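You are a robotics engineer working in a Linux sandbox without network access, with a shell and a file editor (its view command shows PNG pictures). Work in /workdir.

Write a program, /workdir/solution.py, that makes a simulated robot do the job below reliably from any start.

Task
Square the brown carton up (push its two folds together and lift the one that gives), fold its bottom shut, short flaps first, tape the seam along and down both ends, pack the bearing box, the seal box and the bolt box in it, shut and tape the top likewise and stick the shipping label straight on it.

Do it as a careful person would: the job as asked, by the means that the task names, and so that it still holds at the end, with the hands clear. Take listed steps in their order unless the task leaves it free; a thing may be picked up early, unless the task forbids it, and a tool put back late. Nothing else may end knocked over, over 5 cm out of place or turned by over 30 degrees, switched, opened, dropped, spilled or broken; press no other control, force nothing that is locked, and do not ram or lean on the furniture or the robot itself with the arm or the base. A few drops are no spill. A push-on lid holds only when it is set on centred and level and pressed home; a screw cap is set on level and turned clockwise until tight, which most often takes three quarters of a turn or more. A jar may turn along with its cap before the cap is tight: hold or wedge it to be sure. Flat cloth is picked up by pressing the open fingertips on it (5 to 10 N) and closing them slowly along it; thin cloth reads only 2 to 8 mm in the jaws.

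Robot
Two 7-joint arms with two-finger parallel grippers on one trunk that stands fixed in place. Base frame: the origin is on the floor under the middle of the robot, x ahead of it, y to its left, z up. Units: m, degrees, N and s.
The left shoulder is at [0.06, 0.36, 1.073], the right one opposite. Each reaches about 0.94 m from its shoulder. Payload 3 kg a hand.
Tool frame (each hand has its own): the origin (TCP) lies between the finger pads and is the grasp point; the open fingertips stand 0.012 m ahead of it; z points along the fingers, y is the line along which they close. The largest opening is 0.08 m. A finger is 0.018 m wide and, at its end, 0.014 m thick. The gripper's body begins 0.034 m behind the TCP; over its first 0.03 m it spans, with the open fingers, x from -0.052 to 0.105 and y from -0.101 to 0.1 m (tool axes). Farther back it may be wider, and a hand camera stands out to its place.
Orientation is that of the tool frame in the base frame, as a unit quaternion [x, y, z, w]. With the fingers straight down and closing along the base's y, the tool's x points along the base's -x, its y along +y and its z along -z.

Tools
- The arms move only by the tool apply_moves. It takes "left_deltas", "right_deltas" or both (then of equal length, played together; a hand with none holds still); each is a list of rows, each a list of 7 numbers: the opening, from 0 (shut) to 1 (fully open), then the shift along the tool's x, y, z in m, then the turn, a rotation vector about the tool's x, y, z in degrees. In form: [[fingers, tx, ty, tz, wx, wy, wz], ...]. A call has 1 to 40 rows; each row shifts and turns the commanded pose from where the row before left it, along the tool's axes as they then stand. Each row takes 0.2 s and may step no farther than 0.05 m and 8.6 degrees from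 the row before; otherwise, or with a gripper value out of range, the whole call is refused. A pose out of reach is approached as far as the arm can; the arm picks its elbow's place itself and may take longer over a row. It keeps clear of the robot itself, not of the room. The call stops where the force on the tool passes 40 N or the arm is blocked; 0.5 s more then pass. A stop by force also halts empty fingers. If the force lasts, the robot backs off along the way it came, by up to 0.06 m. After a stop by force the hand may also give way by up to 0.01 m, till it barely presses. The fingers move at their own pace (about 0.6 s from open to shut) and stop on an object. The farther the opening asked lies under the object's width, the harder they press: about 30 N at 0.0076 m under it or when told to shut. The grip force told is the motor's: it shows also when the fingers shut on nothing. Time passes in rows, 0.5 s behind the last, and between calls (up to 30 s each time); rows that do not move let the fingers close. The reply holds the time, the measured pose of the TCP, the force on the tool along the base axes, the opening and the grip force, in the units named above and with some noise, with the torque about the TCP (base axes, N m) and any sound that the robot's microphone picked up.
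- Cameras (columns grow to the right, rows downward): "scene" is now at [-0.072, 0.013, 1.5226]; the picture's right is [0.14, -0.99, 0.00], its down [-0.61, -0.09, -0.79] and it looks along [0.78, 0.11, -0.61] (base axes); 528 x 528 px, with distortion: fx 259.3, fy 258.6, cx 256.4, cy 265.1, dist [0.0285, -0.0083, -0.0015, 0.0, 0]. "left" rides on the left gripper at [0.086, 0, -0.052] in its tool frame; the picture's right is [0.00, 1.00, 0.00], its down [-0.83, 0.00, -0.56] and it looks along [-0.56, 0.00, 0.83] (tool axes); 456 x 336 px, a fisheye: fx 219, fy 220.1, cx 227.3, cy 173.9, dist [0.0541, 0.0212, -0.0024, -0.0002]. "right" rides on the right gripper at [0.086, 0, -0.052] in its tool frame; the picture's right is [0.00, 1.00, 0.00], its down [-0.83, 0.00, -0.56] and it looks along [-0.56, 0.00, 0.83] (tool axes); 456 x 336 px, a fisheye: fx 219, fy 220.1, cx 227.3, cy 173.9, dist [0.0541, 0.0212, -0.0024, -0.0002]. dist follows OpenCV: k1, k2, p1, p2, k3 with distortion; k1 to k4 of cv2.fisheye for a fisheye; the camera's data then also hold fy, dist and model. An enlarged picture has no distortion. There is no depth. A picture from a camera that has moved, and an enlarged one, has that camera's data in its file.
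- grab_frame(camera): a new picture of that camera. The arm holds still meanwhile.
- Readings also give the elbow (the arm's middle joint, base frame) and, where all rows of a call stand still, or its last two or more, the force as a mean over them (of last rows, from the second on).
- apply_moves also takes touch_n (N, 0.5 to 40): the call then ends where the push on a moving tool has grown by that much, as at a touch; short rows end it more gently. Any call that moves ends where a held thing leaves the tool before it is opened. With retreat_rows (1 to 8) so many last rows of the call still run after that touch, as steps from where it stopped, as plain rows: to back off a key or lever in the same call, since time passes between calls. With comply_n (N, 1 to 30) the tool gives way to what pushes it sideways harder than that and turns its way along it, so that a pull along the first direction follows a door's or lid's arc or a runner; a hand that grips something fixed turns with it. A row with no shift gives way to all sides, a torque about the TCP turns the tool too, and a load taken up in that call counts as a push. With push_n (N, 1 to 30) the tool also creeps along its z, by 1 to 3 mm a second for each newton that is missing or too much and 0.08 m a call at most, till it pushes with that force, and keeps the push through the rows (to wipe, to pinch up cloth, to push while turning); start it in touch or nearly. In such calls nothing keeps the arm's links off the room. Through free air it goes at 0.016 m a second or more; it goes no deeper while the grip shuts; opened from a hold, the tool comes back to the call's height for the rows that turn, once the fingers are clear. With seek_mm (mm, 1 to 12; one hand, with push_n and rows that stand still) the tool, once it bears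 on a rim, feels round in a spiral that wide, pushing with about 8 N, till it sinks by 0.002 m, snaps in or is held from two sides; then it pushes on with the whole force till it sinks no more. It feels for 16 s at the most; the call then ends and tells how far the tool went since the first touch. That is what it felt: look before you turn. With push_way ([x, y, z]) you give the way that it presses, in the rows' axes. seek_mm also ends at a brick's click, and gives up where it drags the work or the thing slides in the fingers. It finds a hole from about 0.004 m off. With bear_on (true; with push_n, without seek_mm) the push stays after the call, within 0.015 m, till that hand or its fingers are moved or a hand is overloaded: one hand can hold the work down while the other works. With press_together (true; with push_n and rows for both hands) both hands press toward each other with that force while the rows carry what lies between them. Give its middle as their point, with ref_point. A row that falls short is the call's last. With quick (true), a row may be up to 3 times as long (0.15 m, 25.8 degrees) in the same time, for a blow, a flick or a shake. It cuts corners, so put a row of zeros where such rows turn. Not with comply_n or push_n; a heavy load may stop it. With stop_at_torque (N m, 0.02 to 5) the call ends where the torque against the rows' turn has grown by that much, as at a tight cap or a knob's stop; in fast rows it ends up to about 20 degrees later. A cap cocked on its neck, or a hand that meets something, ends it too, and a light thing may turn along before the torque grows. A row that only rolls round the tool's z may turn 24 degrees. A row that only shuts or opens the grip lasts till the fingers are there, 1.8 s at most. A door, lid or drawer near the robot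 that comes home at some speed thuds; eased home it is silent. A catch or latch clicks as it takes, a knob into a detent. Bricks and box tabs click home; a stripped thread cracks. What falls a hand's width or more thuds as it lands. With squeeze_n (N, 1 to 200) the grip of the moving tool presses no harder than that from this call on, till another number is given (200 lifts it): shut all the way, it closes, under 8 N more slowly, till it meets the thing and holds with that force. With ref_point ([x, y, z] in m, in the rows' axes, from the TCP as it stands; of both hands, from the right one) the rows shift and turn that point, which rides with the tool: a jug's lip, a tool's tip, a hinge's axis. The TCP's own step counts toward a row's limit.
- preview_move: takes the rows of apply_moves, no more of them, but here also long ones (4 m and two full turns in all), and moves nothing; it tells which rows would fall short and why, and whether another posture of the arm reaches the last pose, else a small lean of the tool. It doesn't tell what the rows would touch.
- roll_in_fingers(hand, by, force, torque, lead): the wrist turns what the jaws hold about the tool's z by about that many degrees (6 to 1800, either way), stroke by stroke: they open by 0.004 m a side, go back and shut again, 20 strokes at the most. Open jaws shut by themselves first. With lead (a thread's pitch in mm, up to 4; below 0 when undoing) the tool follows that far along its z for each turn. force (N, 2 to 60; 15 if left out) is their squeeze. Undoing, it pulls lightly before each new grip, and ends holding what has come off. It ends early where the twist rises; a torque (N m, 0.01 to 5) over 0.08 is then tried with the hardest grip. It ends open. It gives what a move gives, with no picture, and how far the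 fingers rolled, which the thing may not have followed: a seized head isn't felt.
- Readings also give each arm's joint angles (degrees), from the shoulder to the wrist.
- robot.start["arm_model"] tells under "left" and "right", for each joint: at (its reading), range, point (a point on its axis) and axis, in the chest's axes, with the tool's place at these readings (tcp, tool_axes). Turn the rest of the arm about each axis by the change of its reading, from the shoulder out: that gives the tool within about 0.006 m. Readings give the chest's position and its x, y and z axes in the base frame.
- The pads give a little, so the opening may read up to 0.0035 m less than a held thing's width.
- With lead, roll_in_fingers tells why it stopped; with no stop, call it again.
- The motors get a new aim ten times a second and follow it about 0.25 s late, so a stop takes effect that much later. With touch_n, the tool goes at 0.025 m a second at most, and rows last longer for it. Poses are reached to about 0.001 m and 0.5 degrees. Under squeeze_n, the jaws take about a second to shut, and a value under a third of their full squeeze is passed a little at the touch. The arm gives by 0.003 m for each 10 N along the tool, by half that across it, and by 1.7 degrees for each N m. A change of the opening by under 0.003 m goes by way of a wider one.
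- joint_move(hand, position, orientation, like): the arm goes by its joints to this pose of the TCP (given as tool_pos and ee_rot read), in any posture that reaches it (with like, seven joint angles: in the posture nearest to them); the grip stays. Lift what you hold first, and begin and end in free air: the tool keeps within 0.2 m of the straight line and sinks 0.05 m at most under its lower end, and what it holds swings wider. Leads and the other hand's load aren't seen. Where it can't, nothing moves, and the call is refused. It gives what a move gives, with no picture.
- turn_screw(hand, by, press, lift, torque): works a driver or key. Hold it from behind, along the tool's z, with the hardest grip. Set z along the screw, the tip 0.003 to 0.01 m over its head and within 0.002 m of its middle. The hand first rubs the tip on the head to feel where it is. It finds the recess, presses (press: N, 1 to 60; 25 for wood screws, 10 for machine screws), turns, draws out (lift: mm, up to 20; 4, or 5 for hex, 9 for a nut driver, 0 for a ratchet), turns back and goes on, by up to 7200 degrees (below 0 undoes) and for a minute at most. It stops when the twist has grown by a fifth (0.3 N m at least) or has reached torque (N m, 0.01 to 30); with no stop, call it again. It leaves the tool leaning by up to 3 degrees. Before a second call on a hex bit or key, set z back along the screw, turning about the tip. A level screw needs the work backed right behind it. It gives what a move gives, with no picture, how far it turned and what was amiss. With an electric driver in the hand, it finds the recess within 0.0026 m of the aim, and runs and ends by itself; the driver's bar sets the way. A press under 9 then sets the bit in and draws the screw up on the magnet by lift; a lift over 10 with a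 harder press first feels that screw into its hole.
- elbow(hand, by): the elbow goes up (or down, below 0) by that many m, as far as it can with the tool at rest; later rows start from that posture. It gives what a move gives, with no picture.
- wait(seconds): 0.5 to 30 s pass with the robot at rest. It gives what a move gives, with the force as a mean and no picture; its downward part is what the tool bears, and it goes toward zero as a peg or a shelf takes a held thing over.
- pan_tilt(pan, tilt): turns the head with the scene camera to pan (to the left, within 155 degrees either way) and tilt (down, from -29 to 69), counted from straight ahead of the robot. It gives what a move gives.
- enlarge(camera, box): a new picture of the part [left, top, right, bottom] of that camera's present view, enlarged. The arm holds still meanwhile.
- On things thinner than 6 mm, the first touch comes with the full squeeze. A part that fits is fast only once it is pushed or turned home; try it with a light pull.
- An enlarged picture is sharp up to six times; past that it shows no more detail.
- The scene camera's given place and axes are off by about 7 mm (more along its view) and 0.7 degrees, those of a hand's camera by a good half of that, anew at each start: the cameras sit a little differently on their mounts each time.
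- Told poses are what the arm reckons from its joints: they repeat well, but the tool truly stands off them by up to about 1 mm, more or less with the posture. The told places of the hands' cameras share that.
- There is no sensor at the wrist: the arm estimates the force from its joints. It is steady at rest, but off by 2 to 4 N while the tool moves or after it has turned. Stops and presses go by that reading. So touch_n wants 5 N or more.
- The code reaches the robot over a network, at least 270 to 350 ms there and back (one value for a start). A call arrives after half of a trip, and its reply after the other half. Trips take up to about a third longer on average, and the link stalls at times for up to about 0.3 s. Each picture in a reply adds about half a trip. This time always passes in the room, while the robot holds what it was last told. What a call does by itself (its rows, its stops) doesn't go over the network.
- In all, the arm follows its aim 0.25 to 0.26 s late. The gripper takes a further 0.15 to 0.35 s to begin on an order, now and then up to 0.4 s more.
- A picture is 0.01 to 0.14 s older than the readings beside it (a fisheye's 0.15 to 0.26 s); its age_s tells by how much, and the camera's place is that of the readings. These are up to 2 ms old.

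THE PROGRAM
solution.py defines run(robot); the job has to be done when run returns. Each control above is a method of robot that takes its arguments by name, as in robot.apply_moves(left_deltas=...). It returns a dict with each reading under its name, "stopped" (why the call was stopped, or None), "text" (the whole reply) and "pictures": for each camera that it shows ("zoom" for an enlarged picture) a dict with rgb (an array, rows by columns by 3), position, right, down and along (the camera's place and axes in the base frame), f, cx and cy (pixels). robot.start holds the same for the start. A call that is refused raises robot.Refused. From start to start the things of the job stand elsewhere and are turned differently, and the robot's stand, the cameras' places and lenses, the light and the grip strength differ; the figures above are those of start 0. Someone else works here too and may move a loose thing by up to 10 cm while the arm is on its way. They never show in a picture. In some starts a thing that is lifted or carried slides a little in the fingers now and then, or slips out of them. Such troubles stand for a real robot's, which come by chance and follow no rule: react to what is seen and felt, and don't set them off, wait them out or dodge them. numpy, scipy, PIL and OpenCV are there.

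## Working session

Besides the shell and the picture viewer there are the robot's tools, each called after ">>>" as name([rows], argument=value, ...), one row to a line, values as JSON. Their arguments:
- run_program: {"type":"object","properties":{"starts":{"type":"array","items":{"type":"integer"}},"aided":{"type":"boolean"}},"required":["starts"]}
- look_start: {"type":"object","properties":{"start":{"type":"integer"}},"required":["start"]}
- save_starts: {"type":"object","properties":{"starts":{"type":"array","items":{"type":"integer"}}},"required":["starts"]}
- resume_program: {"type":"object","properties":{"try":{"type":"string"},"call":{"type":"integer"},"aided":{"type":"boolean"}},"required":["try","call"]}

Start 0 reads:
t: 0.0
left_tool_pos: [0.5403, 0.3276, 1.0446]
left_ee_rot: [0.001, 1.0, -0.001, 0.001]
left_force: [0.0, 0.0, 0.0]
left_torque: [0.0, 0.0, 0.0]
left_opening: 0.0799
left_grip_force: 0.1
left_joint angles: [0.4, -9.6, 3.4, 133.6, 0.8, 55.9, 3.1]
left_elbow: [0.089, 0.355, 1.398]
right_tool_pos: [0.5091, -0.1327, 1.0021]
right_ee_rot: [-0.001, 1.0, 0.0, 0.0]
right_force: [0.0, 0.0, 0.0]
right_torque: [0.0, 0.0, 0.0]
right_opening: 0.0799
right_grip_force: 0.1
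right_joint angles: [22.5, -2.6, 4.3, 132.6, 0.3, 50.1, 26.6]
right_elbow: [0.12, -0.328, 1.3919]
chest position: [0.0, -0.0, 1.0731]
chest axes: [[1.0, 0.0004, 0.0], [-0.0004, 1.0, 0.0], [0.0, 0.0, 1.0]]
head pan, tilt: [8.0, 37.8]
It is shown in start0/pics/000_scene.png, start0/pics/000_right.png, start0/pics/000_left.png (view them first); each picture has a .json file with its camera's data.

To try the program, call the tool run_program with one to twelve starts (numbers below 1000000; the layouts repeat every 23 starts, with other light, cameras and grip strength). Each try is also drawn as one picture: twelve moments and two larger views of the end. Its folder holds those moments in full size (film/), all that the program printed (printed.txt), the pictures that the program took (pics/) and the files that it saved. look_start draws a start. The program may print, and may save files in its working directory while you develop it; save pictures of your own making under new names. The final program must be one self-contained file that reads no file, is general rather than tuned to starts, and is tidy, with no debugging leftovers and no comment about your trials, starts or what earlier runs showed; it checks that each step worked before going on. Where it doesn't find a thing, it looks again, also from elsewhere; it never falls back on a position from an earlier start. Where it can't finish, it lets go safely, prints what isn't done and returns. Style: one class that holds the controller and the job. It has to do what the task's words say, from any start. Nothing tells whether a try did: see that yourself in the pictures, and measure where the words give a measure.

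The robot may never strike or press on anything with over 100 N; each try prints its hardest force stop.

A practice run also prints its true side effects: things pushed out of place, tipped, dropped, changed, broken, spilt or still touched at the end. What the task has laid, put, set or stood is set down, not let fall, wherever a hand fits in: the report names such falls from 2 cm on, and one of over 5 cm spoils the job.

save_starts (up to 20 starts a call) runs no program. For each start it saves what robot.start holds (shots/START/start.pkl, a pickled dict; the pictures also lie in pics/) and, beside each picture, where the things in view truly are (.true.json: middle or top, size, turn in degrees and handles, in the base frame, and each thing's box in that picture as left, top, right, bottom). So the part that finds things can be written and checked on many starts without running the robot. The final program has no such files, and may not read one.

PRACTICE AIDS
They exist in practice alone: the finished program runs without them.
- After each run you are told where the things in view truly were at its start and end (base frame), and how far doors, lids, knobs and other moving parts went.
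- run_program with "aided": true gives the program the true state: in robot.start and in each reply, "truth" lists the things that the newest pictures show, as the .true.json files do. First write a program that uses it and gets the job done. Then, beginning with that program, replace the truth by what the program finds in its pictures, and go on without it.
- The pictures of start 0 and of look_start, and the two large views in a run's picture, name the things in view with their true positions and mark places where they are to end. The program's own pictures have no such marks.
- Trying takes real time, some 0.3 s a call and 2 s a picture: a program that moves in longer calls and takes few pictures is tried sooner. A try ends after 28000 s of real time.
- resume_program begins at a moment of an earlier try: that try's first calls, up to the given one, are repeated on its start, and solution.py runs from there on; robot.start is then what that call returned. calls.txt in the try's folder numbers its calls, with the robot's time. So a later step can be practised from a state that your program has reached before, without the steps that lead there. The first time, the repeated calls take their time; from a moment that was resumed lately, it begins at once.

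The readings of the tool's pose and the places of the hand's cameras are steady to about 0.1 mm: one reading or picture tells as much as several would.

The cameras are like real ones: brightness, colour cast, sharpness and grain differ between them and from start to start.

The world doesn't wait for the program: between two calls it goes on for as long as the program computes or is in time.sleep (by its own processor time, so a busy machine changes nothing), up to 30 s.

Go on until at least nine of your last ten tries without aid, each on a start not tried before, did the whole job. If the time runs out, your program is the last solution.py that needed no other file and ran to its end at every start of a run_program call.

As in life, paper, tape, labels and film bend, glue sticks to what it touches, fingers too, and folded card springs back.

```bash
cd /workdir; ls -laR . | head -50; cat start0/pics/*.json
```

```text
.:
total 16
drwxr-xr-x  4 agent agent 4096 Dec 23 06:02 .
drwxr-xr-x 22 root  root  4096 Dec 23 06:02 ..
drwxr-xr-x  2 agent agent 4096 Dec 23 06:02 pics
drwxr-xr-x  3 agent agent 4096 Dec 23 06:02 start0

./pics:
total 8
drwxr-xr-x 2 agent agent 4096 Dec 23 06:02 .
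drwxr-xr-x 4 agent agent 4096 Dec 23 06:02 ..

./start0:
total 12
drwxr-xr-x 3 agent agent 4096 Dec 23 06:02 .
drwxr-xr-x 4 agent agent 4096 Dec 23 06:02 ..
drwxr-xr-x 2 agent agent 4096 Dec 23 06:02 pics

./start0/pics:
total 780
drwxr-xr-x 2 agent agent   4096 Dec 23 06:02 .
drwxr-xr-x 3 agent agent   4096 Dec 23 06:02 ..
-rw-r--r-- 1 agent agent    274 Jan  1  1970 000_left.json
-rw-r--r-- 1 agent agent 202448 Jan  1  1970 000_left.png
-rw-r--r-- 1 agent agent    273 Jan  1  1970 000_right.json
-rw-r--r-- 1 agent agent 191701 Jan  1  1970 000_right.png
-rw-r--r-- 1 agent agent    272 Jan  1  1970 000_scene.json
-rw-r--r-- 1 agent agent 378810 Jan  1  1970 000_scene.png
{"position": [0.4539, 0.3285, 1.0975], "right": [0.0025, 1.0, -0.0012], "down": [0.8264, -0.0014, 0.5631], "along": [0.5631, -0.0025, -0.8264], "f": 219.0, "cx": 227.3, "cy": 173.9, "fy": 220.1, "dist": [0.0541, 0.0212, -0.0024, -0.0002], "model": "fisheye", "age_s": 0.254}{"position": [0.4217, -0.1335, 1.0544], "right": [-0.0008, 1.0, 0.0003], "down": [0.8272, 0.0005, 0.5619], "along": [0.5619, 0.0007, -0.8272], "f": 219.0, "cx": 227.3, "cy": 173.9, "fy": 220.1, "dist": [0.0541, 0.0212, -0.0024, -0.0002], "model": "fisheye", "age_s": 0.244}{"position": [-0.072, 0.013, 1.5226], "right": [0.1398, -0.9902, 0.0], "down": [-0.6066, -0.0856, -0.7904], "along": [0.7826, 0.1105, -0.6126], "f": 259.3, "cx": 256.4, "cy": 265.1, "fy": 258.6, "dist": [0.0285, -0.0083, -0.0015, 0.0, 0], "model": "radial", "age_s": 0.03}
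```

View /workdir/start0/pics/000_scene.png

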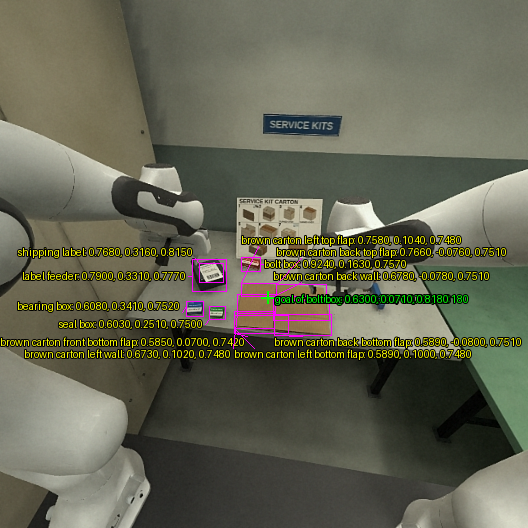

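View /workdir/start0/pics/000_right.png

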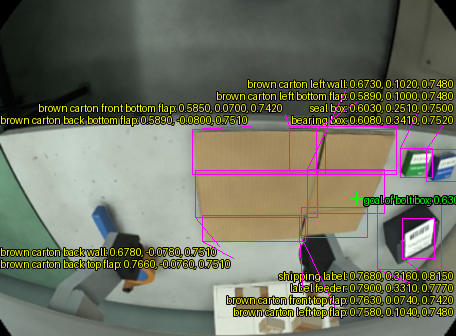

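View /workdir/start0/pics/000_left.png

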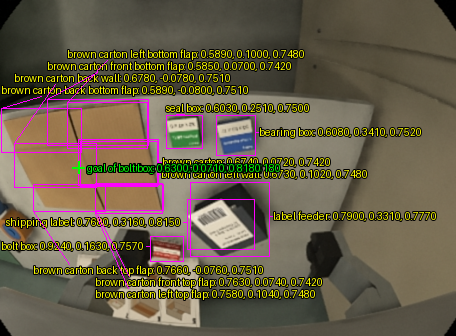

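>>> save_starts(starts=[0,1,2,3,4,5,6,7,8,9,10,11])

```text
shots/0: start.pkl, pics/000_scene.true.json, pics/000_right.true.json, pics/000_left.true.json
shots/1: start.pkl, pics/000_scene.true.json, pics/000_right.true.json, pics/000_left.true.json
shots/2: start.pkl, pics/000_scene.true.json, pics/000_right.true.json, pics/000_left.true.json
shots/3: start.pkl, pics/000_scene.true.json, pics/000_right.true.json, pics/000_left.true.json
shots/4: start.pkl, pics/000_scene.true.json, pics/000_right.true.json, pics/000_left.true.json
shots/5: start.pkl, pics/000_scene.true.json, pics/000_right.true.json, pics/000_left.true.json
shots/6: start.pkl, pics/000_scene.true.json, pics/000_right.true.json, pics/000_left.true.json
shots/7: start.pkl, pics/000_scene.true.json, pics/000_right.true.json, pics/000_left.true.json
shots/8: start.pkl, pics/000_scene.true.json, pics/000_right.true.json, pics/000_left.true.json
shots/9: start.pkl, pics/000_scene.true.json, pics/000_right.true.json, pics/000_left.true.json
shots/10: start.pkl, pics/000_scene.true.json, pics/000_right.true.json, pics/000_left.true.json
shots/11: start.pkl, pics/000_scene.true.json, pics/000_right.true.json, pics/000_left.true.json
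```

```bash
cd /workdir; nproc; free -g; python3 -V; pip list 2>/dev/null | head -50; ls -R shots | head -40; ls pics
```

```text
2
               total        used        free      shared  buff/cache   available
Mem:               3           0           3           0           0           3
Swap:              0           0           0
Python 3.13.15
shots:
0
1
10
11
2
3
4
5
6
7
8
9

shots/0:
pics
start.pkl

shots/0/pics:
000_left.json
000_left.png
000_left.true.json
000_right.json
000_right.png
000_right.true.json
000_scene.json
000_scene.png
000_scene.true.json

shots/1:
pics
start.pkl

shots/1/pics:
000_left.json
000_left.png
000_left.true.json
000_right.json
000_right.png
000_right.true.json
```

```bash
cd /workdir; for c in scene right left; do python3 -c "
import json,sys
d=json.load(open('shots/0/pics/000_$c.true.json'))
print(type(d))
for x in (d if isinstance(d,list) else d.items()): print(x)
"; done; python3 -c "
import pickle
s=pickle.load(open('shots/0/start.pkl','rb'))
for k,v in s.items():
    if k!='pictures': print(k,':',v)
for k,v in s['pictures'].items(): print(k,{a:(b.shape if hasattr(b,'shape') and a=='rgb' else b) for a,b in v.items()})
"; python3 -c "import numpy,scipy,cv2,PIL;print(numpy.__version__,scipy.__version__,cv2.__version__,PIL.__version__)"; python3 -c "import matplotlib"; python3 -c "import mujoco"
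```

```text
<class 'dict'>
('time_s', 0.0)
('things', [{'name': 'brown carton', 'centre': [0.674, 0.072, 0.742], 'size': [0.21, 0.101, 0.004], 'yaw': -89.0, 'tilt': 0, 'foot_top_z': [0.74, 0.743]}, {'name': 'bearing box', 'centre': [0.608, 0.341, 0.752], 'size': [0.056, 0.056, 0.024], 'yaw': -78.0, 'tilt': 0, 'foot_top_z': [0.74, 0.764], 'box': [186, 301, 203, 316]}, {'name': 'brown carton inside', 'top': [0.63, 0.071, 0.818], 'size': [0.198, 0.138], 'yaw': -89.0}, {'name': 'seal box', 'centre': [0.603, 0.251, 0.75], 'size': [0.052, 0.052, 0.02], 'yaw': -85.0, 'tilt': 0, 'foot_top_z': [0.74, 0.76], 'box': [209, 306, 225, 319]}, {'name': 'bolt box', 'centre': [0.924, 0.163, 0.757], 'size': [0.085, 0.045, 0.034], 'yaw': -101.0, 'tilt': 0, 'foot_top_z': [0.74, 0.774], 'box': [241, 257, 260, 271]}, {'name': 'shipping label', 'centre': [0.768, 0.316, 0.815], 'size': [0.076, 0.114, 0.0], 'yaw': -56.0, 'tilt': 0, 'foot_top_z': [0.814, 0.816], 'box': [199, 263, 223, 282]}, {'name': 'brown carton back bottom flap', 'centre': [0.589, -0.08, 0.751], 'handles': [[0.56, -0.115, 0.751]], 'moves': 'turns', 'axis': [0.02, -1.0, 0.0], 'pivot': [0.627, -0.079, 0.751], 'now': 0.0, 'shut_open': [90.0, 0.0], 'box': [274, 314, 331, 335]}, {'name': 'brown carton back wall', 'centre': [0.678, -0.078, 0.751], 'moves': 'turns', 'axis': [-1.0, -0.02, 0.0], 'pivot': [0.68, -0.183, 0.749], 'now': 178.0, 'shut_open': [90.0, 0.0], 'box': [273, 296, 329, 320]}, {'name': 'brown carton front bottom flap', 'centre': [0.585, 0.07, 0.742], 'handles': [[0.555, 0.103, 0.742]], 'moves': 'turns', 'axis': [-0.02, 1.0, 0.0], 'pivot': [0.624, 0.071, 0.742], 'now': 0.0, 'shut_open': [90.0, 0.0], 'box': [234, 315, 288, 333]}, {'name': 'brown carton left bottom flap', 'centre': [0.589, 0.1, 0.748], 'handles': [[0.559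, 0.075, 0.749]], 'moves': 'turns', 'axis': [0.02, -1.0, 0.03], 'pivot': [0.627, 0.101, 0.748], 'now': 0.0, 'shut_open': [90.0, 0.0], 'box': [234, 311, 274, 328]}, {'name': 'brown carton back top flap', 'centre': [0.766, -0.076, 0.751], 'handles': [[0.796, -0.075, 0.751]], 'moves': 'turns', 'axis': [-0.02, 1.0, 0.0], 'pivot': [0.728, -0.077, 0.751], 'now': 0.0, 'shut_open': [90.0, 0.0], 'box': [276, 284, 326, 300]}, {'name': 'label feeder', 'centre': [0.79, 0.331, 0.777], 'size': [0.12, 0.118, 0.075], 'yaw': -56.0, 'tilt': 0, 'foot_top_z': [0.74, 0.815], 'box': [192, 259, 226, 291]}, {'name': 'brown carton left wall', 'centre': [0.673, 0.102, 0.748], 'moves': 'turns', 'axis': [-1.0, -0.02, 0.0], 'pivot': [0.675, 0.027, 0.749], 'now': 2.0, 'shut_open': [90.0, 0.0], 'box': [237, 294, 275, 313]}, {'name': 'brown carton front top flap', 'centre': [0.763, 0.074, 0.742], 'handles': [[0.793, 0.075, 0.742]], 'moves': 'turns', 'axis': [0.02, -1.0, 0.0], 'pivot': [0.725, 0.073, 0.742], 'now': 0.0, 'shut_open': [90.0, 0.0]}, {'name': 'brown carton left top flap', 'centre': [0.758, 0.104, 0.748], 'handles': [[0.788, 0.105, 0.748]], 'moves': 'turns', 'axis': [-0.02, 1.0, -0.03], 'pivot': [0.72, 0.103, 0.748], 'now': 0.0, 'shut_open': [90.0, 0.0], 'box': [241, 283, 276, 296]}])
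<class 'dict'>
('time_s', 0.0)
('things', [{'name': 'brown carton', 'centre': [0.674, 0.072, 0.742], 'size': [0.21, 0.101, 0.004], 'yaw': -89.0, 'tilt': 0, 'foot_top_z': [0.74, 0.743]}, {'name': 'bearing box', 'centre': [0.608, 0.341, 0.752], 'size': [0.056, 0.056, 0.024], 'yaw': -78.0, 'tilt': 0, 'foot_top_z': [0.74, 0.764], 'box': [426, 149, 458, 181]}, {'name': 'brown carton inside', 'top': [0.63, 0.071, 0.818], 'size': [0.198, 0.138], 'yaw': -89.0}, {'name': 'seal box', 'centre': [0.603, 0.251, 0.75], 'size': [0.052, 0.052, 0.02], 'yaw': -85.0, 'tilt': 0, 'foot_top_z': [0.74, 0.76], 'box': [400, 148, 432, 177]}, {'name': 'bolt box', 'centre': [0.924, 0.163, 0.757], 'size': [0.085, 0.045, 0.034], 'yaw': -101.0, 'tilt': 0, 'foot_top_z': [0.74, 0.774]}, {'name': 'shipping label', 'centre': [0.768, 0.316, 0.815], 'size': [0.076, 0.114, 0.0], 'yaw': -56.0, 'tilt': 0, 'foot_top_z': [0.814, 0.816], 'box': [402, 218, 434, 258]}, {'name': 'brown carton back bottom flap', 'centre': [0.589, -0.08, 0.751], 'handles': [[0.56, -0.115, 0.751]], 'moves': 'turns', 'axis': [0.02, -1.0, 0.0], 'pivot': [0.627, -0.079, 0.751], 'now': 0.0, 'shut_open': [90.0, 0.0], 'box': [192, 129, 325, 174]}, {'name': 'brown carton back wall', 'centre': [0.678, -0.078, 0.751], 'moves': 'turns', 'axis': [-1.0, -0.02, 0.0], 'pivot': [0.68, -0.183, 0.749], 'now': 178.0, 'shut_open': [90.0, 0.0], 'box': [195, 170, 317, 217]}, {'name': 'brown carton front bottom flap', 'centre': [0.585, 0.07, 0.742], 'handles': [[0.555, 0.103, 0.742]], 'moves': 'turns', 'axis': [-0.02, 1.0, 0.0], 'pivot': [0.624, 0.071, 0.742], 'now': 0.0, 'shut_open': [90.0, 0.0], 'box': [289, 126, 396, 170]}, {'name': 'brown carton left bottom flap', 'centre': [0.589, 0.1, 0.748], 'handles': [[0.559, 0.075, 0.749]], 'moves': 'turns', 'axis':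 [0.02, -1.0, 0.03], 'pivot': [0.627, 0.101, 0.748], 'now': 0.0, 'shut_open': [90.0, 0.0], 'box': [316, 129, 396, 174]}, {'name': 'brown carton back top flap', 'centre': [0.766, -0.076, 0.751], 'handles': [[0.796, -0.075, 0.751]], 'moves': 'turns', 'axis': [-0.02, 1.0, 0.0], 'pivot': [0.728, -0.077, 0.751], 'now': 0.0, 'shut_open': [90.0, 0.0], 'box': [202, 215, 305, 241]}, {'name': 'label feeder', 'centre': [0.79, 0.331, 0.777], 'size': [0.12, 0.118, 0.075], 'yaw': -56.0, 'tilt': 0, 'foot_top_z': [0.74, 0.815], 'box': [377, 200, 441, 269]}, {'name': 'brown carton left wall', 'centre': [0.673, 0.102, 0.748], 'moves': 'turns', 'axis': [-1.0, -0.02, 0.0], 'pivot': [0.675, 0.027, 0.749], 'now': 2.0, 'shut_open': [90.0, 0.0], 'box': [307, 169, 384, 213]}, {'name': 'brown carton front top flap', 'centre': [0.763, 0.074, 0.742], 'handles': [[0.793, 0.075, 0.742]], 'moves': 'turns', 'axis': [0.02, -1.0, 0.0], 'pivot': [0.725, 0.073, 0.742], 'now': 0.0, 'shut_open': [90.0, 0.0], 'box': [299, 215, 307, 235]}, {'name': 'brown carton left top flap', 'centre': [0.758, 0.104, 0.748], 'handles': [[0.788, 0.105, 0.748]], 'moves': 'turns', 'axis': [-0.02, 1.0, -0.03], 'pivot': [0.72, 0.103, 0.748], 'now': 0.0, 'shut_open': [90.0, 0.0], 'box': [301, 207, 367, 237]}])
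<class 'dict'>
('time_s', 0.0)
('things', [{'name': 'brown carton', 'centre': [0.674, 0.072, 0.742], 'size': [0.21, 0.101, 0.004], 'yaw': -89.0, 'tilt': 0, 'foot_top_z': [0.74, 0.743], 'box': [78, 139, 158, 185]}, {'name': 'bearing box', 'centre': [0.608, 0.341, 0.752], 'size': [0.056, 0.056, 0.024], 'yaw': -78.0, 'tilt': 0, 'foot_top_z': [0.74, 0.764], 'box': [216, 115, 255, 155]}, {'name': 'brown carton inside', 'top': [0.63, 0.071, 0.818], 'size': [0.198, 0.138], 'yaw': -89.0}, {'name': 'seal box', 'centre': [0.603, 0.251, 0.75], 'size': [0.052, 0.052, 0.02], 'yaw': -85.0, 'tilt': 0, 'foot_top_z': [0.74, 0.76], 'box': [166, 115, 202, 148]}, {'name': 'bolt box', 'centre': [0.924, 0.163, 0.757], 'size': [0.085, 0.045, 0.034], 'yaw': -101.0, 'tilt': 0, 'foot_top_z': [0.74, 0.774], 'box': [150, 236, 183, 261]}, {'name': 'shipping label', 'centre': [0.768, 0.316, 0.815], 'size': [0.076, 0.114, 0.0], 'yaw': -56.0, 'tilt': 0, 'foot_top_z': [0.814, 0.816], 'box': [187, 199, 254, 249]}, {'name': 'brown carton back bottom flap', 'centre': [0.589, -0.08, 0.751], 'handles': [[0.56, -0.115, 0.751]], 'moves': 'turns', 'axis': [0.02, -1.0, 0.0], 'pivot': [0.627, -0.079, 0.751], 'now': 0.0, 'shut_open': [90.0, 0.0], 'box': [1, 108, 81, 152]}, {'name': 'brown carton back wall', 'centre': [0.678, -0.078, 0.751], 'moves': 'turns', 'axis': [-1.0, -0.02, 0.0], 'pivot': [0.68, -0.183, 0.749], 'now': 178.0, 'shut_open': [90.0, 0.0], 'box': [14, 143, 96, 187]}, {'name': 'brown carton front bottom flap', 'centre': [0.585, 0.07, 0.742], 'handles': [[0.555, 0.103, 0.742]], 'moves': 'turns', 'axis': [-0.02, 1.0, 0.0], 'pivot': [0.624, 0.071, 0.742], 'now': 0.0, 'shut_open': [90.0, 0.0], 'box': [47, 99, 148, 145]}, {'name': 'brown carton left bottom flap', 'centre': [0.589, 0.1, 0.748], 'handles':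 [[0.559, 0.075, 0.749]], 'moves': 'turns', 'axis': [0.02, -1.0, 0.03], 'pivot': [0.627, 0.101, 0.748], 'now': 0.0, 'shut_open': [90.0, 0.0], 'box': [67, 102, 147, 148]}, {'name': 'brown carton back top flap', 'centre': [0.766, -0.076, 0.751], 'handles': [[0.796, -0.075, 0.751]], 'moves': 'turns', 'axis': [-0.02, 1.0, 0.0], 'pivot': [0.728, -0.077, 0.751], 'now': 0.0, 'shut_open': [90.0, 0.0], 'box': [33, 184, 105, 211]}, {'name': 'label feeder', 'centre': [0.79, 0.331, 0.777], 'size': [0.12, 0.118, 0.075], 'yaw': -56.0, 'tilt': 0, 'foot_top_z': [0.74, 0.815], 'box': [190, 182, 269, 256]}, {'name': 'brown carton left wall', 'centre': [0.673, 0.102, 0.748], 'moves': 'turns', 'axis': [-1.0, -0.02, 0.0], 'pivot': [0.675, 0.027, 0.749], 'now': 2.0, 'shut_open': [90.0, 0.0], 'box': [80, 141, 157, 186]}, {'name': 'brown carton front top flap', 'centre': [0.763, 0.074, 0.742], 'handles': [[0.793, 0.075, 0.742]], 'moves': 'turns', 'axis': [0.02, -1.0, 0.0], 'pivot': [0.725, 0.073, 0.742], 'now': 0.0, 'shut_open': [90.0, 0.0], 'box': [95, 184, 163, 210]}, {'name': 'brown carton left top flap', 'centre': [0.758, 0.104, 0.748], 'handles': [[0.788, 0.105, 0.748]], 'moves': 'turns', 'axis': [-0.02, 1.0, -0.03], 'pivot': [0.72, 0.103, 0.748], 'now': 0.0, 'shut_open': [90.0, 0.0], 'box': [95, 183, 162, 213]}])
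stopped : None
text : t: 0.0
left_tool_pos: [0.5403, 0.3276, 1.0446]
left_ee_rot: [0.001, 1.0, -0.001, 0.001]
left_force: [0.0, 0.0, 0.0]
left_torque: [0.0, 0.0, 0.0]
left_opening: 0.0799
left_grip_force: 0.1
left_joint angles: [0.4, -9.6, 3.4, 133.6, 0.8, 55.9, 3.1]
left_elbow: [0.089, 0.355, 1.398]
right_tool_pos: [0.5091, -0.1327, 1.0021]
right_ee_rot: [-0.001, 1.0, 0.0, 0.0]
right_force: [0.0, 0.0, 0.0]
right_torque: [0.0, 0.0, 0.0]
right_opening: 0.0799
right_grip_force: 0.1
right_joint angles: [22.5, -2.6, 4.3, 132.6, 0.3, 50.1, 26.6]
right_elbow: [0.12, -0.328, 1.3919]
chest position: [0.0, -0.0, 1.0731]
chest axes: [[1.0, 0.0004, 0.0], [-0.0004, 1.0, 0.0], [0.0, 0.0, 1.0]]
head pan, tilt: [8.0, 37.8]
t : 0.0
left_tool_pos : [0.5403, 0.3276, 1.0446]
left_ee_rot : [0.001, 1.0, -0.001, 0.001]
left_force : [0.0, 0.0, 0.0]
left_torque : [0.0, 0.0, 0.0]
left_opening : 0.0799
left_grip_force : 0.1
left_joint angles : [0.4, -9.6, 3.4, 133.6, 0.8, 55.9, 3.1]
left_elbow : [0.089, 0.355, 1.398]
right_tool_pos : [0.5091, -0.1327, 1.0021]
right_ee_rot : [-0.001, 1.0, 0.0, 0.0]
right_force : [0.0, 0.0, 0.0]
right_torque : [0.0, 0.0, 0.0]
right_opening : 0.0799
right_grip_force : 0.1
right_joint angles : [22.5, -2.6, 4.3, 132.6, 0.3, 50.1, 26.6]
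right_elbow : [0.12, -0.328, 1.3919]
chest position : [0.0, -0.0, 1.0731]
chest axes : [[1.0, 0.0004, 0.0], [-0.0004, 1.0, 0.0], [0.0, 0.0, 1.0]]
head pan, tilt : [8.0, 37.8]
arm_model : {'left': {'at': [0.39, -9.57, 3.38, 133.61, 0.78, 55.87, 3.14], 'range': [[-164.0, 164.0], [-99.0, 99.0], [-164.0, 164.0], [6.0, 174.0], [-164.0, 164.0], [-33.0, 179.0], [-209.0, 119.0]], 'point': [[0.06, 0.36, 0.0], [0.06, 0.36, 0.0], [0.0075, 0.3604, 0.3116], [0.0887, 0.3549, 0.3253], [0.4523, 0.3328, 0.1786], [0.4523, 0.3328, 0.1786], [0.5403, 0.3276, 0.0717]], 'axis': [[0.0, 0.0, -1.0], [0.0067, 1.0, 0.0], [0.1662, -0.0011, -0.9861], [0.0648, 0.9979, 0.0098], [-0.8271, 0.0482, 0.56], [0.0572, 0.9984, -0.0015], [-0.0013, 0.0016, 1.0]], 'slides': [False, False, False, False, False, False, False], 'tcp': [0.5404, 0.3274, -0.0283], 'tool_axes': [[-1.0, 0.0024, -0.0013], [0.0024, 1.0, -0.0016], [0.0013, -0.0016, -1.0]]}, 'right': {'at': [22.48, -2.65, 4.31, 132.58, 0.25, 50.08, 26.58], 'range': [[-164.0, 164.0], [-99.0, 99.0], [-164.0, 164.0], [6.0, 174.0], [-164.0, 164.0], [-33.0, 179.0], [-209.0, 119.0]], 'point': [[0.06, -0.36, 0.0], [0.06, -0.36, 0.0], [0.0465, -0.3656, 0.3157], [0.1201, -0.3284, 0.3195], [0.4304, -0.1724, 0.1362], [0.4304, -0.1724, 0.1362], [0.5091, -0.133, 0.0292]], 'axis': [[0.0, 0.0, 1.0], [-0.3824, 0.924, 0.0], [-0.0427, -0.0177, 0.9989], [-0.4507, 0.8926, -0.0035], [0.6854, 0.3436, -0.642], [-0.4482, 0.8939, -0.0001], [-0.0003, -0.0002, -1.0]], 'slides': [False, False, False, False, False, False, False], 'tcp': [0.5091, -0.133, -0.0708], 'tool_axes': [[-1.0, -0.0009, 0.0003], [-0.0009, 1.0, -0.0002], [-0.0003, -0.0002, -1.0]]}}
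scene {'position': array([-0.072 ,  0.013 ,  1.5226]), 'right': array([ 0.1398, -0.9902,  0.    ]), 'down': array([-0.6066, -0.0856, -0.7904]), 'along': array([ 0.7826,  0.1105, -0.6126]), 'f': 259.3, 'cx': 256.4, 'cy': 265.1, 'fy': 258.6, 'dist': array([ 0.0285, -0.0083, -0.0015,  0.    ,  0.    ]), 'model': 'radial', 'age_s': 0.03, 'rgb': (528, 528, 3)}
right {'position': array([ 0.4217, -0.1335,  1.0544]), 'right': array([-8.e-04,  1.e+00,  3.e-04]), 'down': array([8.272e-01, 5.000e-04, 5.619e-01]), 'along': array([ 5.619e-01,  7.000e-04, -8.272e-01]), 'f': 219.0, 'cx': 227.3, 'cy': 173.9, 'fy': 220.1, 'dist': array([ 0.0541,  0.0212, -0.0024, -0.0002]), 'model': 'fisheye', 'age_s': 0.244, 'rgb': (336, 456, 3)}
left {'position': array([0.4539, 0.3285, 1.0975]), 'right': array([ 0.0025,  1.    , -0.0012]), 'down': array([ 0.8264, -0.0014,  0.5631]), 'along': array([ 0.5631, -0.0025, -0.8264]), 'f': 219.0, 'cx': 227.3, 'cy': 173.9, 'fy': 220.1, 'dist': array([ 0.0541,  0.0212, -0.0024, -0.0002]), 'model': 'fisheye', 'age_s': 0.254, 'rgb': (336, 456, 3)}
2.3.5 1.16.1 4.12.0 12.3.0Traceback (most recent call last):
  File "<string>", line 1, in <module>
    import matplotlib
ModuleNotFoundError: No module named 'matplotlib'
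```

```bash
cd /workdir; cat > solution.py <<'EOF'
def run(robot):
    print([m for m in dir(robot) if not m.startswith('_')])
    r = robot.enlarge(camera="scene", box=[230,190,330,290])
    print(r['text']); print({k:v for k,v in r['pictures']['zoom'].items() if k!='rgb'}, r['pictures']['zoom']['rgb'].shape)
    r = robot.enlarge(camera="scene", box=[170,240,270,340])
    r = robot.enlarge(camera="scene", box=[310,240,410,340])
    r = robot.enlarge(camera="scene", box=[170,170,410,410])
    r = robot.enlarge(camera="right", box=[60,190,200,330])
    r = robot.enlarge(camera="left", box=[170,160,290,280])
    r = robot.apply_moves(right_deltas=[[1,0,-0.04,0,0,0,0]]*5, left_deltas=[[1,0,0.02,0,0,0,0]]*5)
    print(r['text']); print(r.keys(), r['pictures'].keys())
    r = robot.enlarge(camera="scene", box=[230,190,330,290])
    r = robot.enlarge(camera="scene", box=[310,240,410,340])
    r = robot.enlarge(camera="right", box=[150,150,320,320])
EOF
python3 -c "import mujoco; print(mujoco.__version__)"; python3 -m pip list 2>/dev/null | head -40
```

```text
3.10.0
```

>>> run_program(starts=[0], aided=true)

```text
start 0: the program ran to its end; ended at 7 s after 10 calls; force stops 0; side effects: none; picture: runs/002_start0/film.png
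truly, at the start (base frame, m): brown carton middle [0.674, 0.072, 0.742], turned -89.0 degrees; bearing box middle [0.608, 0.341, 0.752], turned -78.0 degrees; brown carton inside top [0.63, 0.071, 0.818], turned -89.0 degrees; seal box middle [0.603, 0.251, 0.75], turned -85.0 degrees; bolt box middle [0.924, 0.163, 0.757], turned -101.0 degrees; shipping label middle [0.768, 0.316, 0.815], turned -56.0 degrees; brown carton back bottom flap middle [0.589, -0.08, 0.751], turned to 0.0 degrees (shut 90.0, open 0.0); brown carton back wall middle [0.678, -0.078, 0.751], turned to 178.0 degrees (shut 90.0, open 0.0); brown carton front bottom flap middle [0.585, 0.07, 0.742], turned to 0.0 degrees (shut 90.0, open 0.0); brown carton left bottom flap middle [0.589, 0.1, 0.748], turned to 0.0 degrees (shut 90.0, open 0.0); brown carton back top flap middle [0.766, -0.076, 0.751], turned to 0.0 degrees (shut 90.0, open 0.0); label feeder middle [0.79, 0.331, 0.777], turned -56.0 degrees; brown carton left wall middle [0.673, 0.102, 0.748], turned to 2.0 degrees (shut 90.0, open 0.0); brown carton front top flap middle [0.763, 0.074, 0.742], turned to 0.0 degrees (shut 90.0, open 0.0); brown carton left top flap middle [0.758, 0.104, 0.748], turned to 0.0 degrees (shut 90.0, open 0.0)
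truly, at the end (base frame, m): brown carton middle [0.674, 0.072, 0.742], turned -89.0 degrees; bearing box middle [0.608, 0.341, 0.752], turned -78.0 degrees; brown carton inside top [0.63, 0.071, 0.818], turned -89.0 degrees; seal box middle [0.603, 0.251, 0.75], turned -85.0 degrees; bolt box middle [0.924, 0.163, 0.757], turned -101.0 degrees; shipping label middle [0.768, 0.316, 0.815], turned -56.0 degrees; brown carton right bottom flap middle [0.593, -0.11, 0.744], turned to -0.0 degrees (shut 90.0, open 0.0); brown carton back bottom flap middle [0.589, -0.08, 0.751], turned to 0.0 degrees (shut 90.0, open 0.0); label feeder middle [0.79, 0.331, 0.777], turned -56.0 degrees; brown carton right wall middle [0.678, -0.108, 0.744], turned to 2.0 degrees (shut 90.0, open 0.0); brown carton back wall middle [0.678, -0.078, 0.751], turned to 178.0 degrees (shut 90.0, open 0.0); brown carton right top flap middle [0.763, -0.106, 0.744], turned to -0.0 degrees (shut 90.0, open 0.0); blue tape gun middle [0.858, -0.371, 0.769], turned 1.0 degrees; brown carton back top flap middle [0.766, -0.076, 0.751], turned to 0.0 degrees (shut 90.0, open 0.0); brown carton left bottom flap middle [0.589, 0.1, 0.748], turned to 0.0 degrees (shut 90.0, open 0.0)
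truly, parts that move: brown carton back bottom flap turns from 90 (shut) to 0 (open) degrees: 0 at the start, 0 to 0 on the way, 0 at the end; brown carton back wall turns from 90 (shut) to 0 (open) degrees: 178 at the start, 178 to 178 on the way, 178 at the end; brown carton front bottom flap turns from 90 (shut) to 0 (open) degrees: 0 at the start, 0 to 0 on the way, 0 at the end; brown carton left bottom flap turns from 90 (shut) to 0 (open) degrees: 0 at the start, 0 to 0 on the way, 0 at the end; brown carton back top flap turns from 90 (shut) to 0 (open) degrees: 0 at the start, 0 to 0 on the way, 0 at the end; brown carton left wall turns from 90 (shut) to 0 (open) degrees: 2 at the start, 2 to 2 on the way, 2 at the end; brown carton front top flap turns from 90 (shut) to 0 (open) degrees: 0 at the start, 0 to 0 on the way, 0 at the end; brown carton left top flap turns from 90 (shut) to 0 (open) degrees: 0 at the start, 0 to 0 on the way, 0 at the end
['Refused', 'start']
5.28 times; it has an f, cx and cy of its own
{'position': array([-0.072 ,  0.0129,  1.5226]), 'right': array([ 0.1394, -0.9902,  0.    ]), 'down': array([-0.6067, -0.0854, -0.7904]), 'along': array([ 0.7827,  0.1102, -0.6126]), 'f': 1369.5, 'cx': 139.6, 'cy': 395.9, 'age_s': 0.018} (528, 528, 3)
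t: 4.9
left_tool_pos: [0.5406, 0.4277, 1.0439]
left_ee_rot: [0.002, 1.0, -0.002, 0.0]
left_force: [0.1, -0.5, -0.1]
left_torque: [0.04, -0.09, 0.02]
left_opening: 0.0799
left_grip_force: 0.1
left_joint angles: [-4.7, -8.8, -3.4, 132.9, -0.4, 55.9, -7.9]
left_elbow: [0.092, 0.367, 1.3977]
right_tool_pos: [0.5093, -0.3333, 1.0026]
right_ee_rot: [-0.002, 1.0, 0.002, 0.0]
right_force: [3.4, 1.4, -1.0]
right_torque: [0.01, 0.47, 0.07]
right_opening: 0.0799
right_grip_force: 0.0
right_joint angles: [11.4, -11.6, -8.0, 142.4, -1.9, 49.0, 4.6]
right_elbow: [0.079, -0.3679, 1.399]
left joints allow a turn about the tool's z of: [200.0, -130.0]
right joints allow a turn about the tool's z of: [120.0, -220.0]
chest position: [0.0, 0.0001, 1.0731]
chest axes: [[1.0, -0.0001, 0.0], [0.0001, 1.0, -0.0001], [0.0, 0.0001, 1.0]]
head pan, tilt: [8.0, 37.8]
dict_keys(['stopped', 'text', 't', 'left_tool_pos', 'left_ee_rot', 'left_force', 'left_torque', 'left_opening', 'left_grip_force', 'left_joint angles', 'left_elbow', 'right_tool_pos', 'right_ee_rot', 'right_force', 'right_torque', 'right_opening', 'right_grip_force', 'right_joint angles', 'right_elbow', "left joints allow a turn about the tool's z of", "right joints allow a turn about the tool's z of", 'chest position', 'chest axes', 'head pan, tilt', 'truth', 'pictures']) dict_keys([])
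```

```bash
cd /workdir; ls -R runs/002_start0; cat runs/002_start0/calls.txt
```

```text
runs/002_start0:
calls.txt
film
film.png
pics
printed.txt
solution.py

runs/002_start0/film:
00_0s.png
01_0s.png
02_0s.png
03_5s.png
04_5s.png
05_5s.png
06_5s.png
07_5s.png
08_5s.png
09_7s.png
10_7s.png
11_7s.png

runs/002_start0/pics:
000_left.json
000_left.png
000_right.json
000_right.png
000_scene.json
000_scene.png
001_zoom.json
001_zoom.png
002_zoom.json
002_zoom.png
003_zoom.json
003_zoom.png
004_zoom.json
004_zoom.png
005_zoom.json
005_zoom.png
006_zoom.json
006_zoom.png
008_zoom.json
008_zoom.png
010_zoom.json
010_zoom.png
011_zoom.json
011_zoom.png
1 0.2 s enlarge
2 0.8 s enlarge
3 1.3 s enlarge
4 1.9 s enlarge
5 2.4 s enlarge
6 2.9 s enlarge
7 4.9 s apply_moves
8 5.3 s enlarge
9 5.8 s enlarge
10 6.3 s enlarge
```

View /workdir/runs/002_start0/film.png

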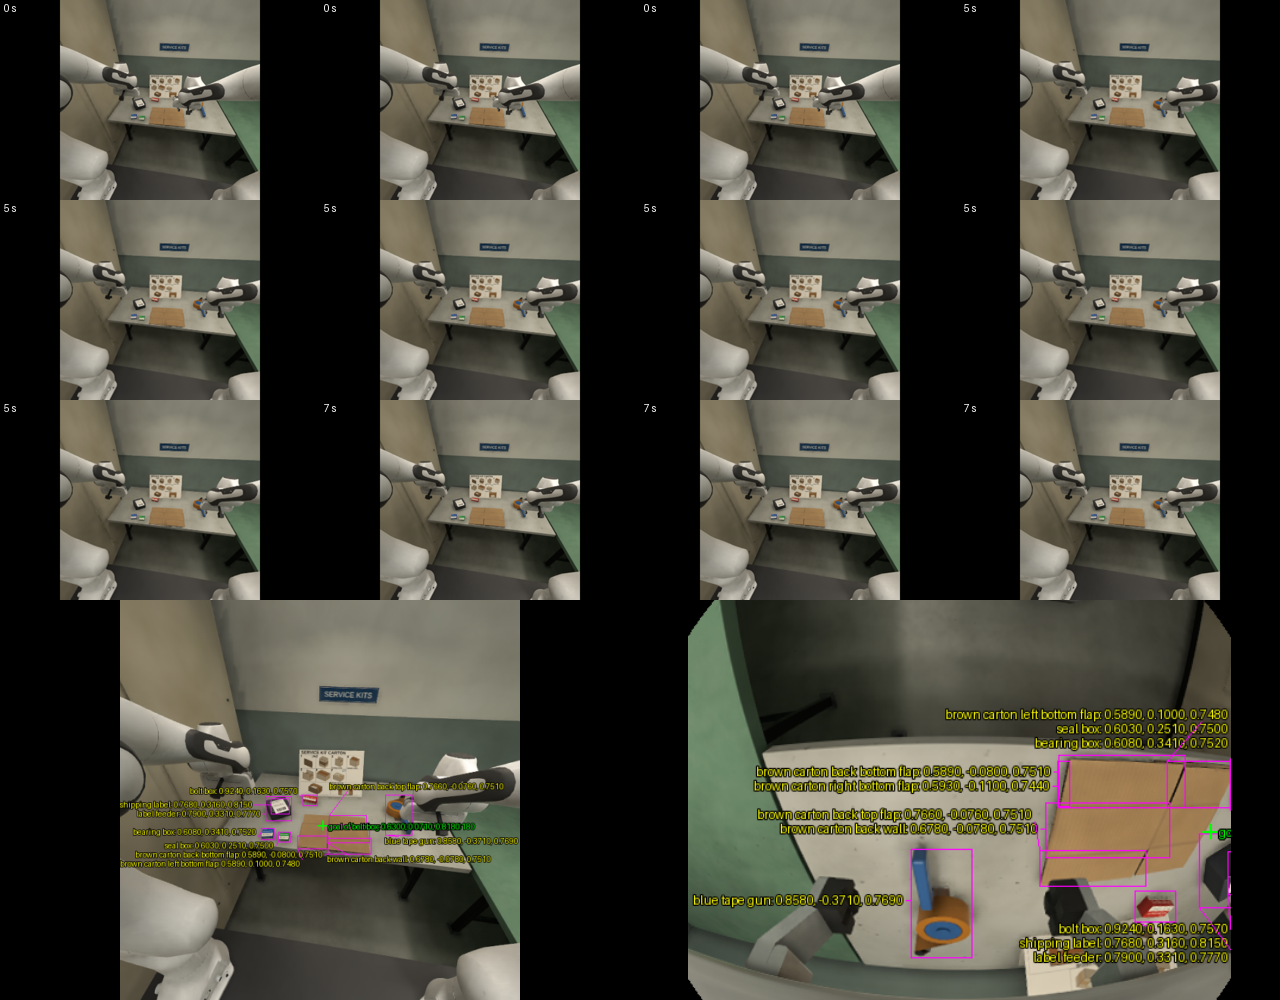

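```bash
cd /workdir; cat > mont.py <<'EOF'
import sys
from PIL import Image, ImageDraw
def mont(files,out,cols=3,size=None):
    ims=[Image.open(f).convert('RGB') for f in files]
    if size: ims=[i.resize((size,int(i.height*size/i.width)),Image.LANCZOS) for i in ims]
    w=max(i.width for i in ims);h=max(i.height for i in ims)
    rows=(len(ims)+cols-1)//cols
    M=Image.new('RGB',(w*cols,h*rows))
    d=ImageDraw.Draw(M)
    for k,i in enumerate(ims):
        M.paste(i,((k%cols)*w,(k//cols)*h)); d.text(((k%cols)*w+3,(k//cols)*h+3),'/'.join(files[k].split('/')[-3:]).replace('pics/','').replace('.png',''),fill=(255,255,0))
    M.save(out)
if __name__=='__main__':
    mont(sys.argv[4:],sys.argv[1],int(sys.argv[2]),int(sys.argv[3]) or None)
EOF
cd runs/002_start0/pics; python3 ../../../mont.py /tmp/m.png 3 0 008_zoom.png 002_zoom.png 010_zoom.png 004_zoom.png 006_zoom.png 011_zoom.png
```

```text
(no output)
```

View /tmp/m.png

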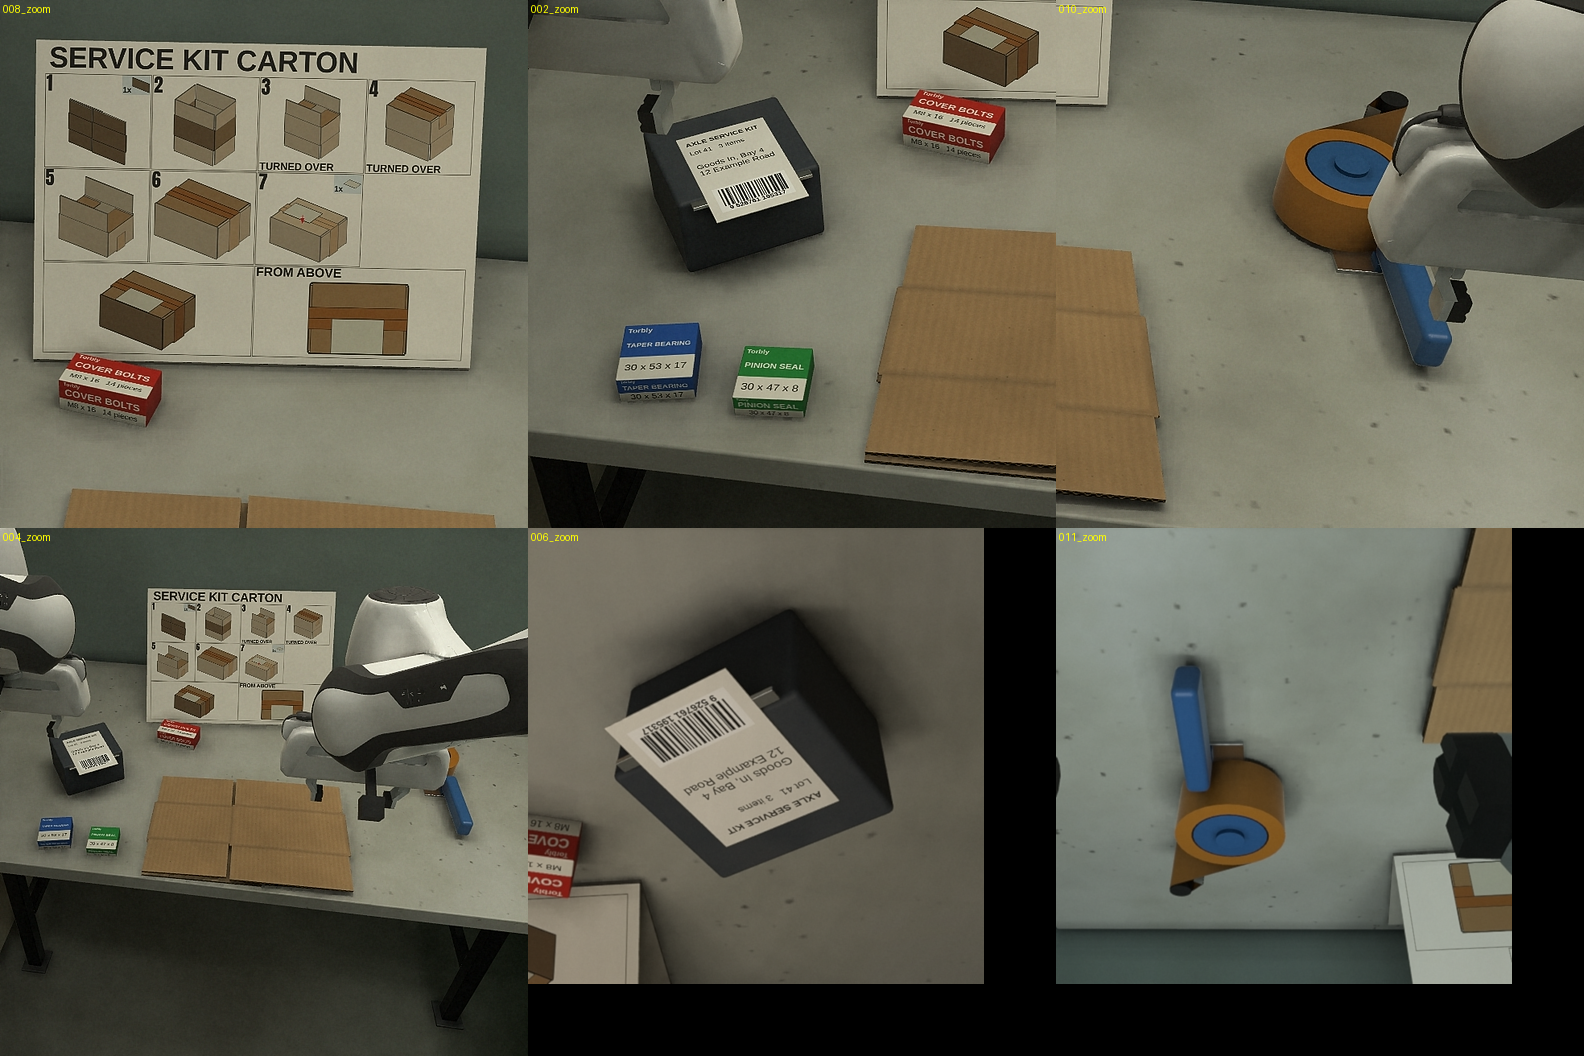

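>>> save_starts(starts=[12,13,14,15,16,17,18,19,20,21,22])

```text
shots/12: start.pkl, pics/000_scene.true.json, pics/000_right.true.json, pics/000_left.true.json
shots/13: start.pkl, pics/000_scene.true.json, pics/000_right.true.json, pics/000_left.true.json
shots/14: start.pkl, pics/000_scene.true.json, pics/000_right.true.json, pics/000_left.true.json
shots/15: start.pkl, pics/000_scene.true.json, pics/000_right.true.json, pics/000_left.true.json
shots/16: start.pkl, pics/000_scene.true.json, pics/000_right.true.json, pics/000_left.true.json
shots/17: start.pkl, pics/000_scene.true.json, pics/000_right.true.json, pics/000_left.true.json
shots/18: start.pkl, pics/000_scene.true.json, pics/000_right.true.json, pics/000_left.true.json
shots/19: start.pkl, pics/000_scene.true.json, pics/000_right.true.json, pics/000_left.true.json
shots/20: start.pkl, pics/000_scene.true.json, pics/000_right.true.json, pics/000_left.true.json
shots/21: start.pkl, pics/000_scene.true.json, pics/000_right.true.json, pics/000_left.true.json
shots/22: start.pkl, pics/000_scene.true.json, pics/000_right.true.json, pics/000_left.true.json
```

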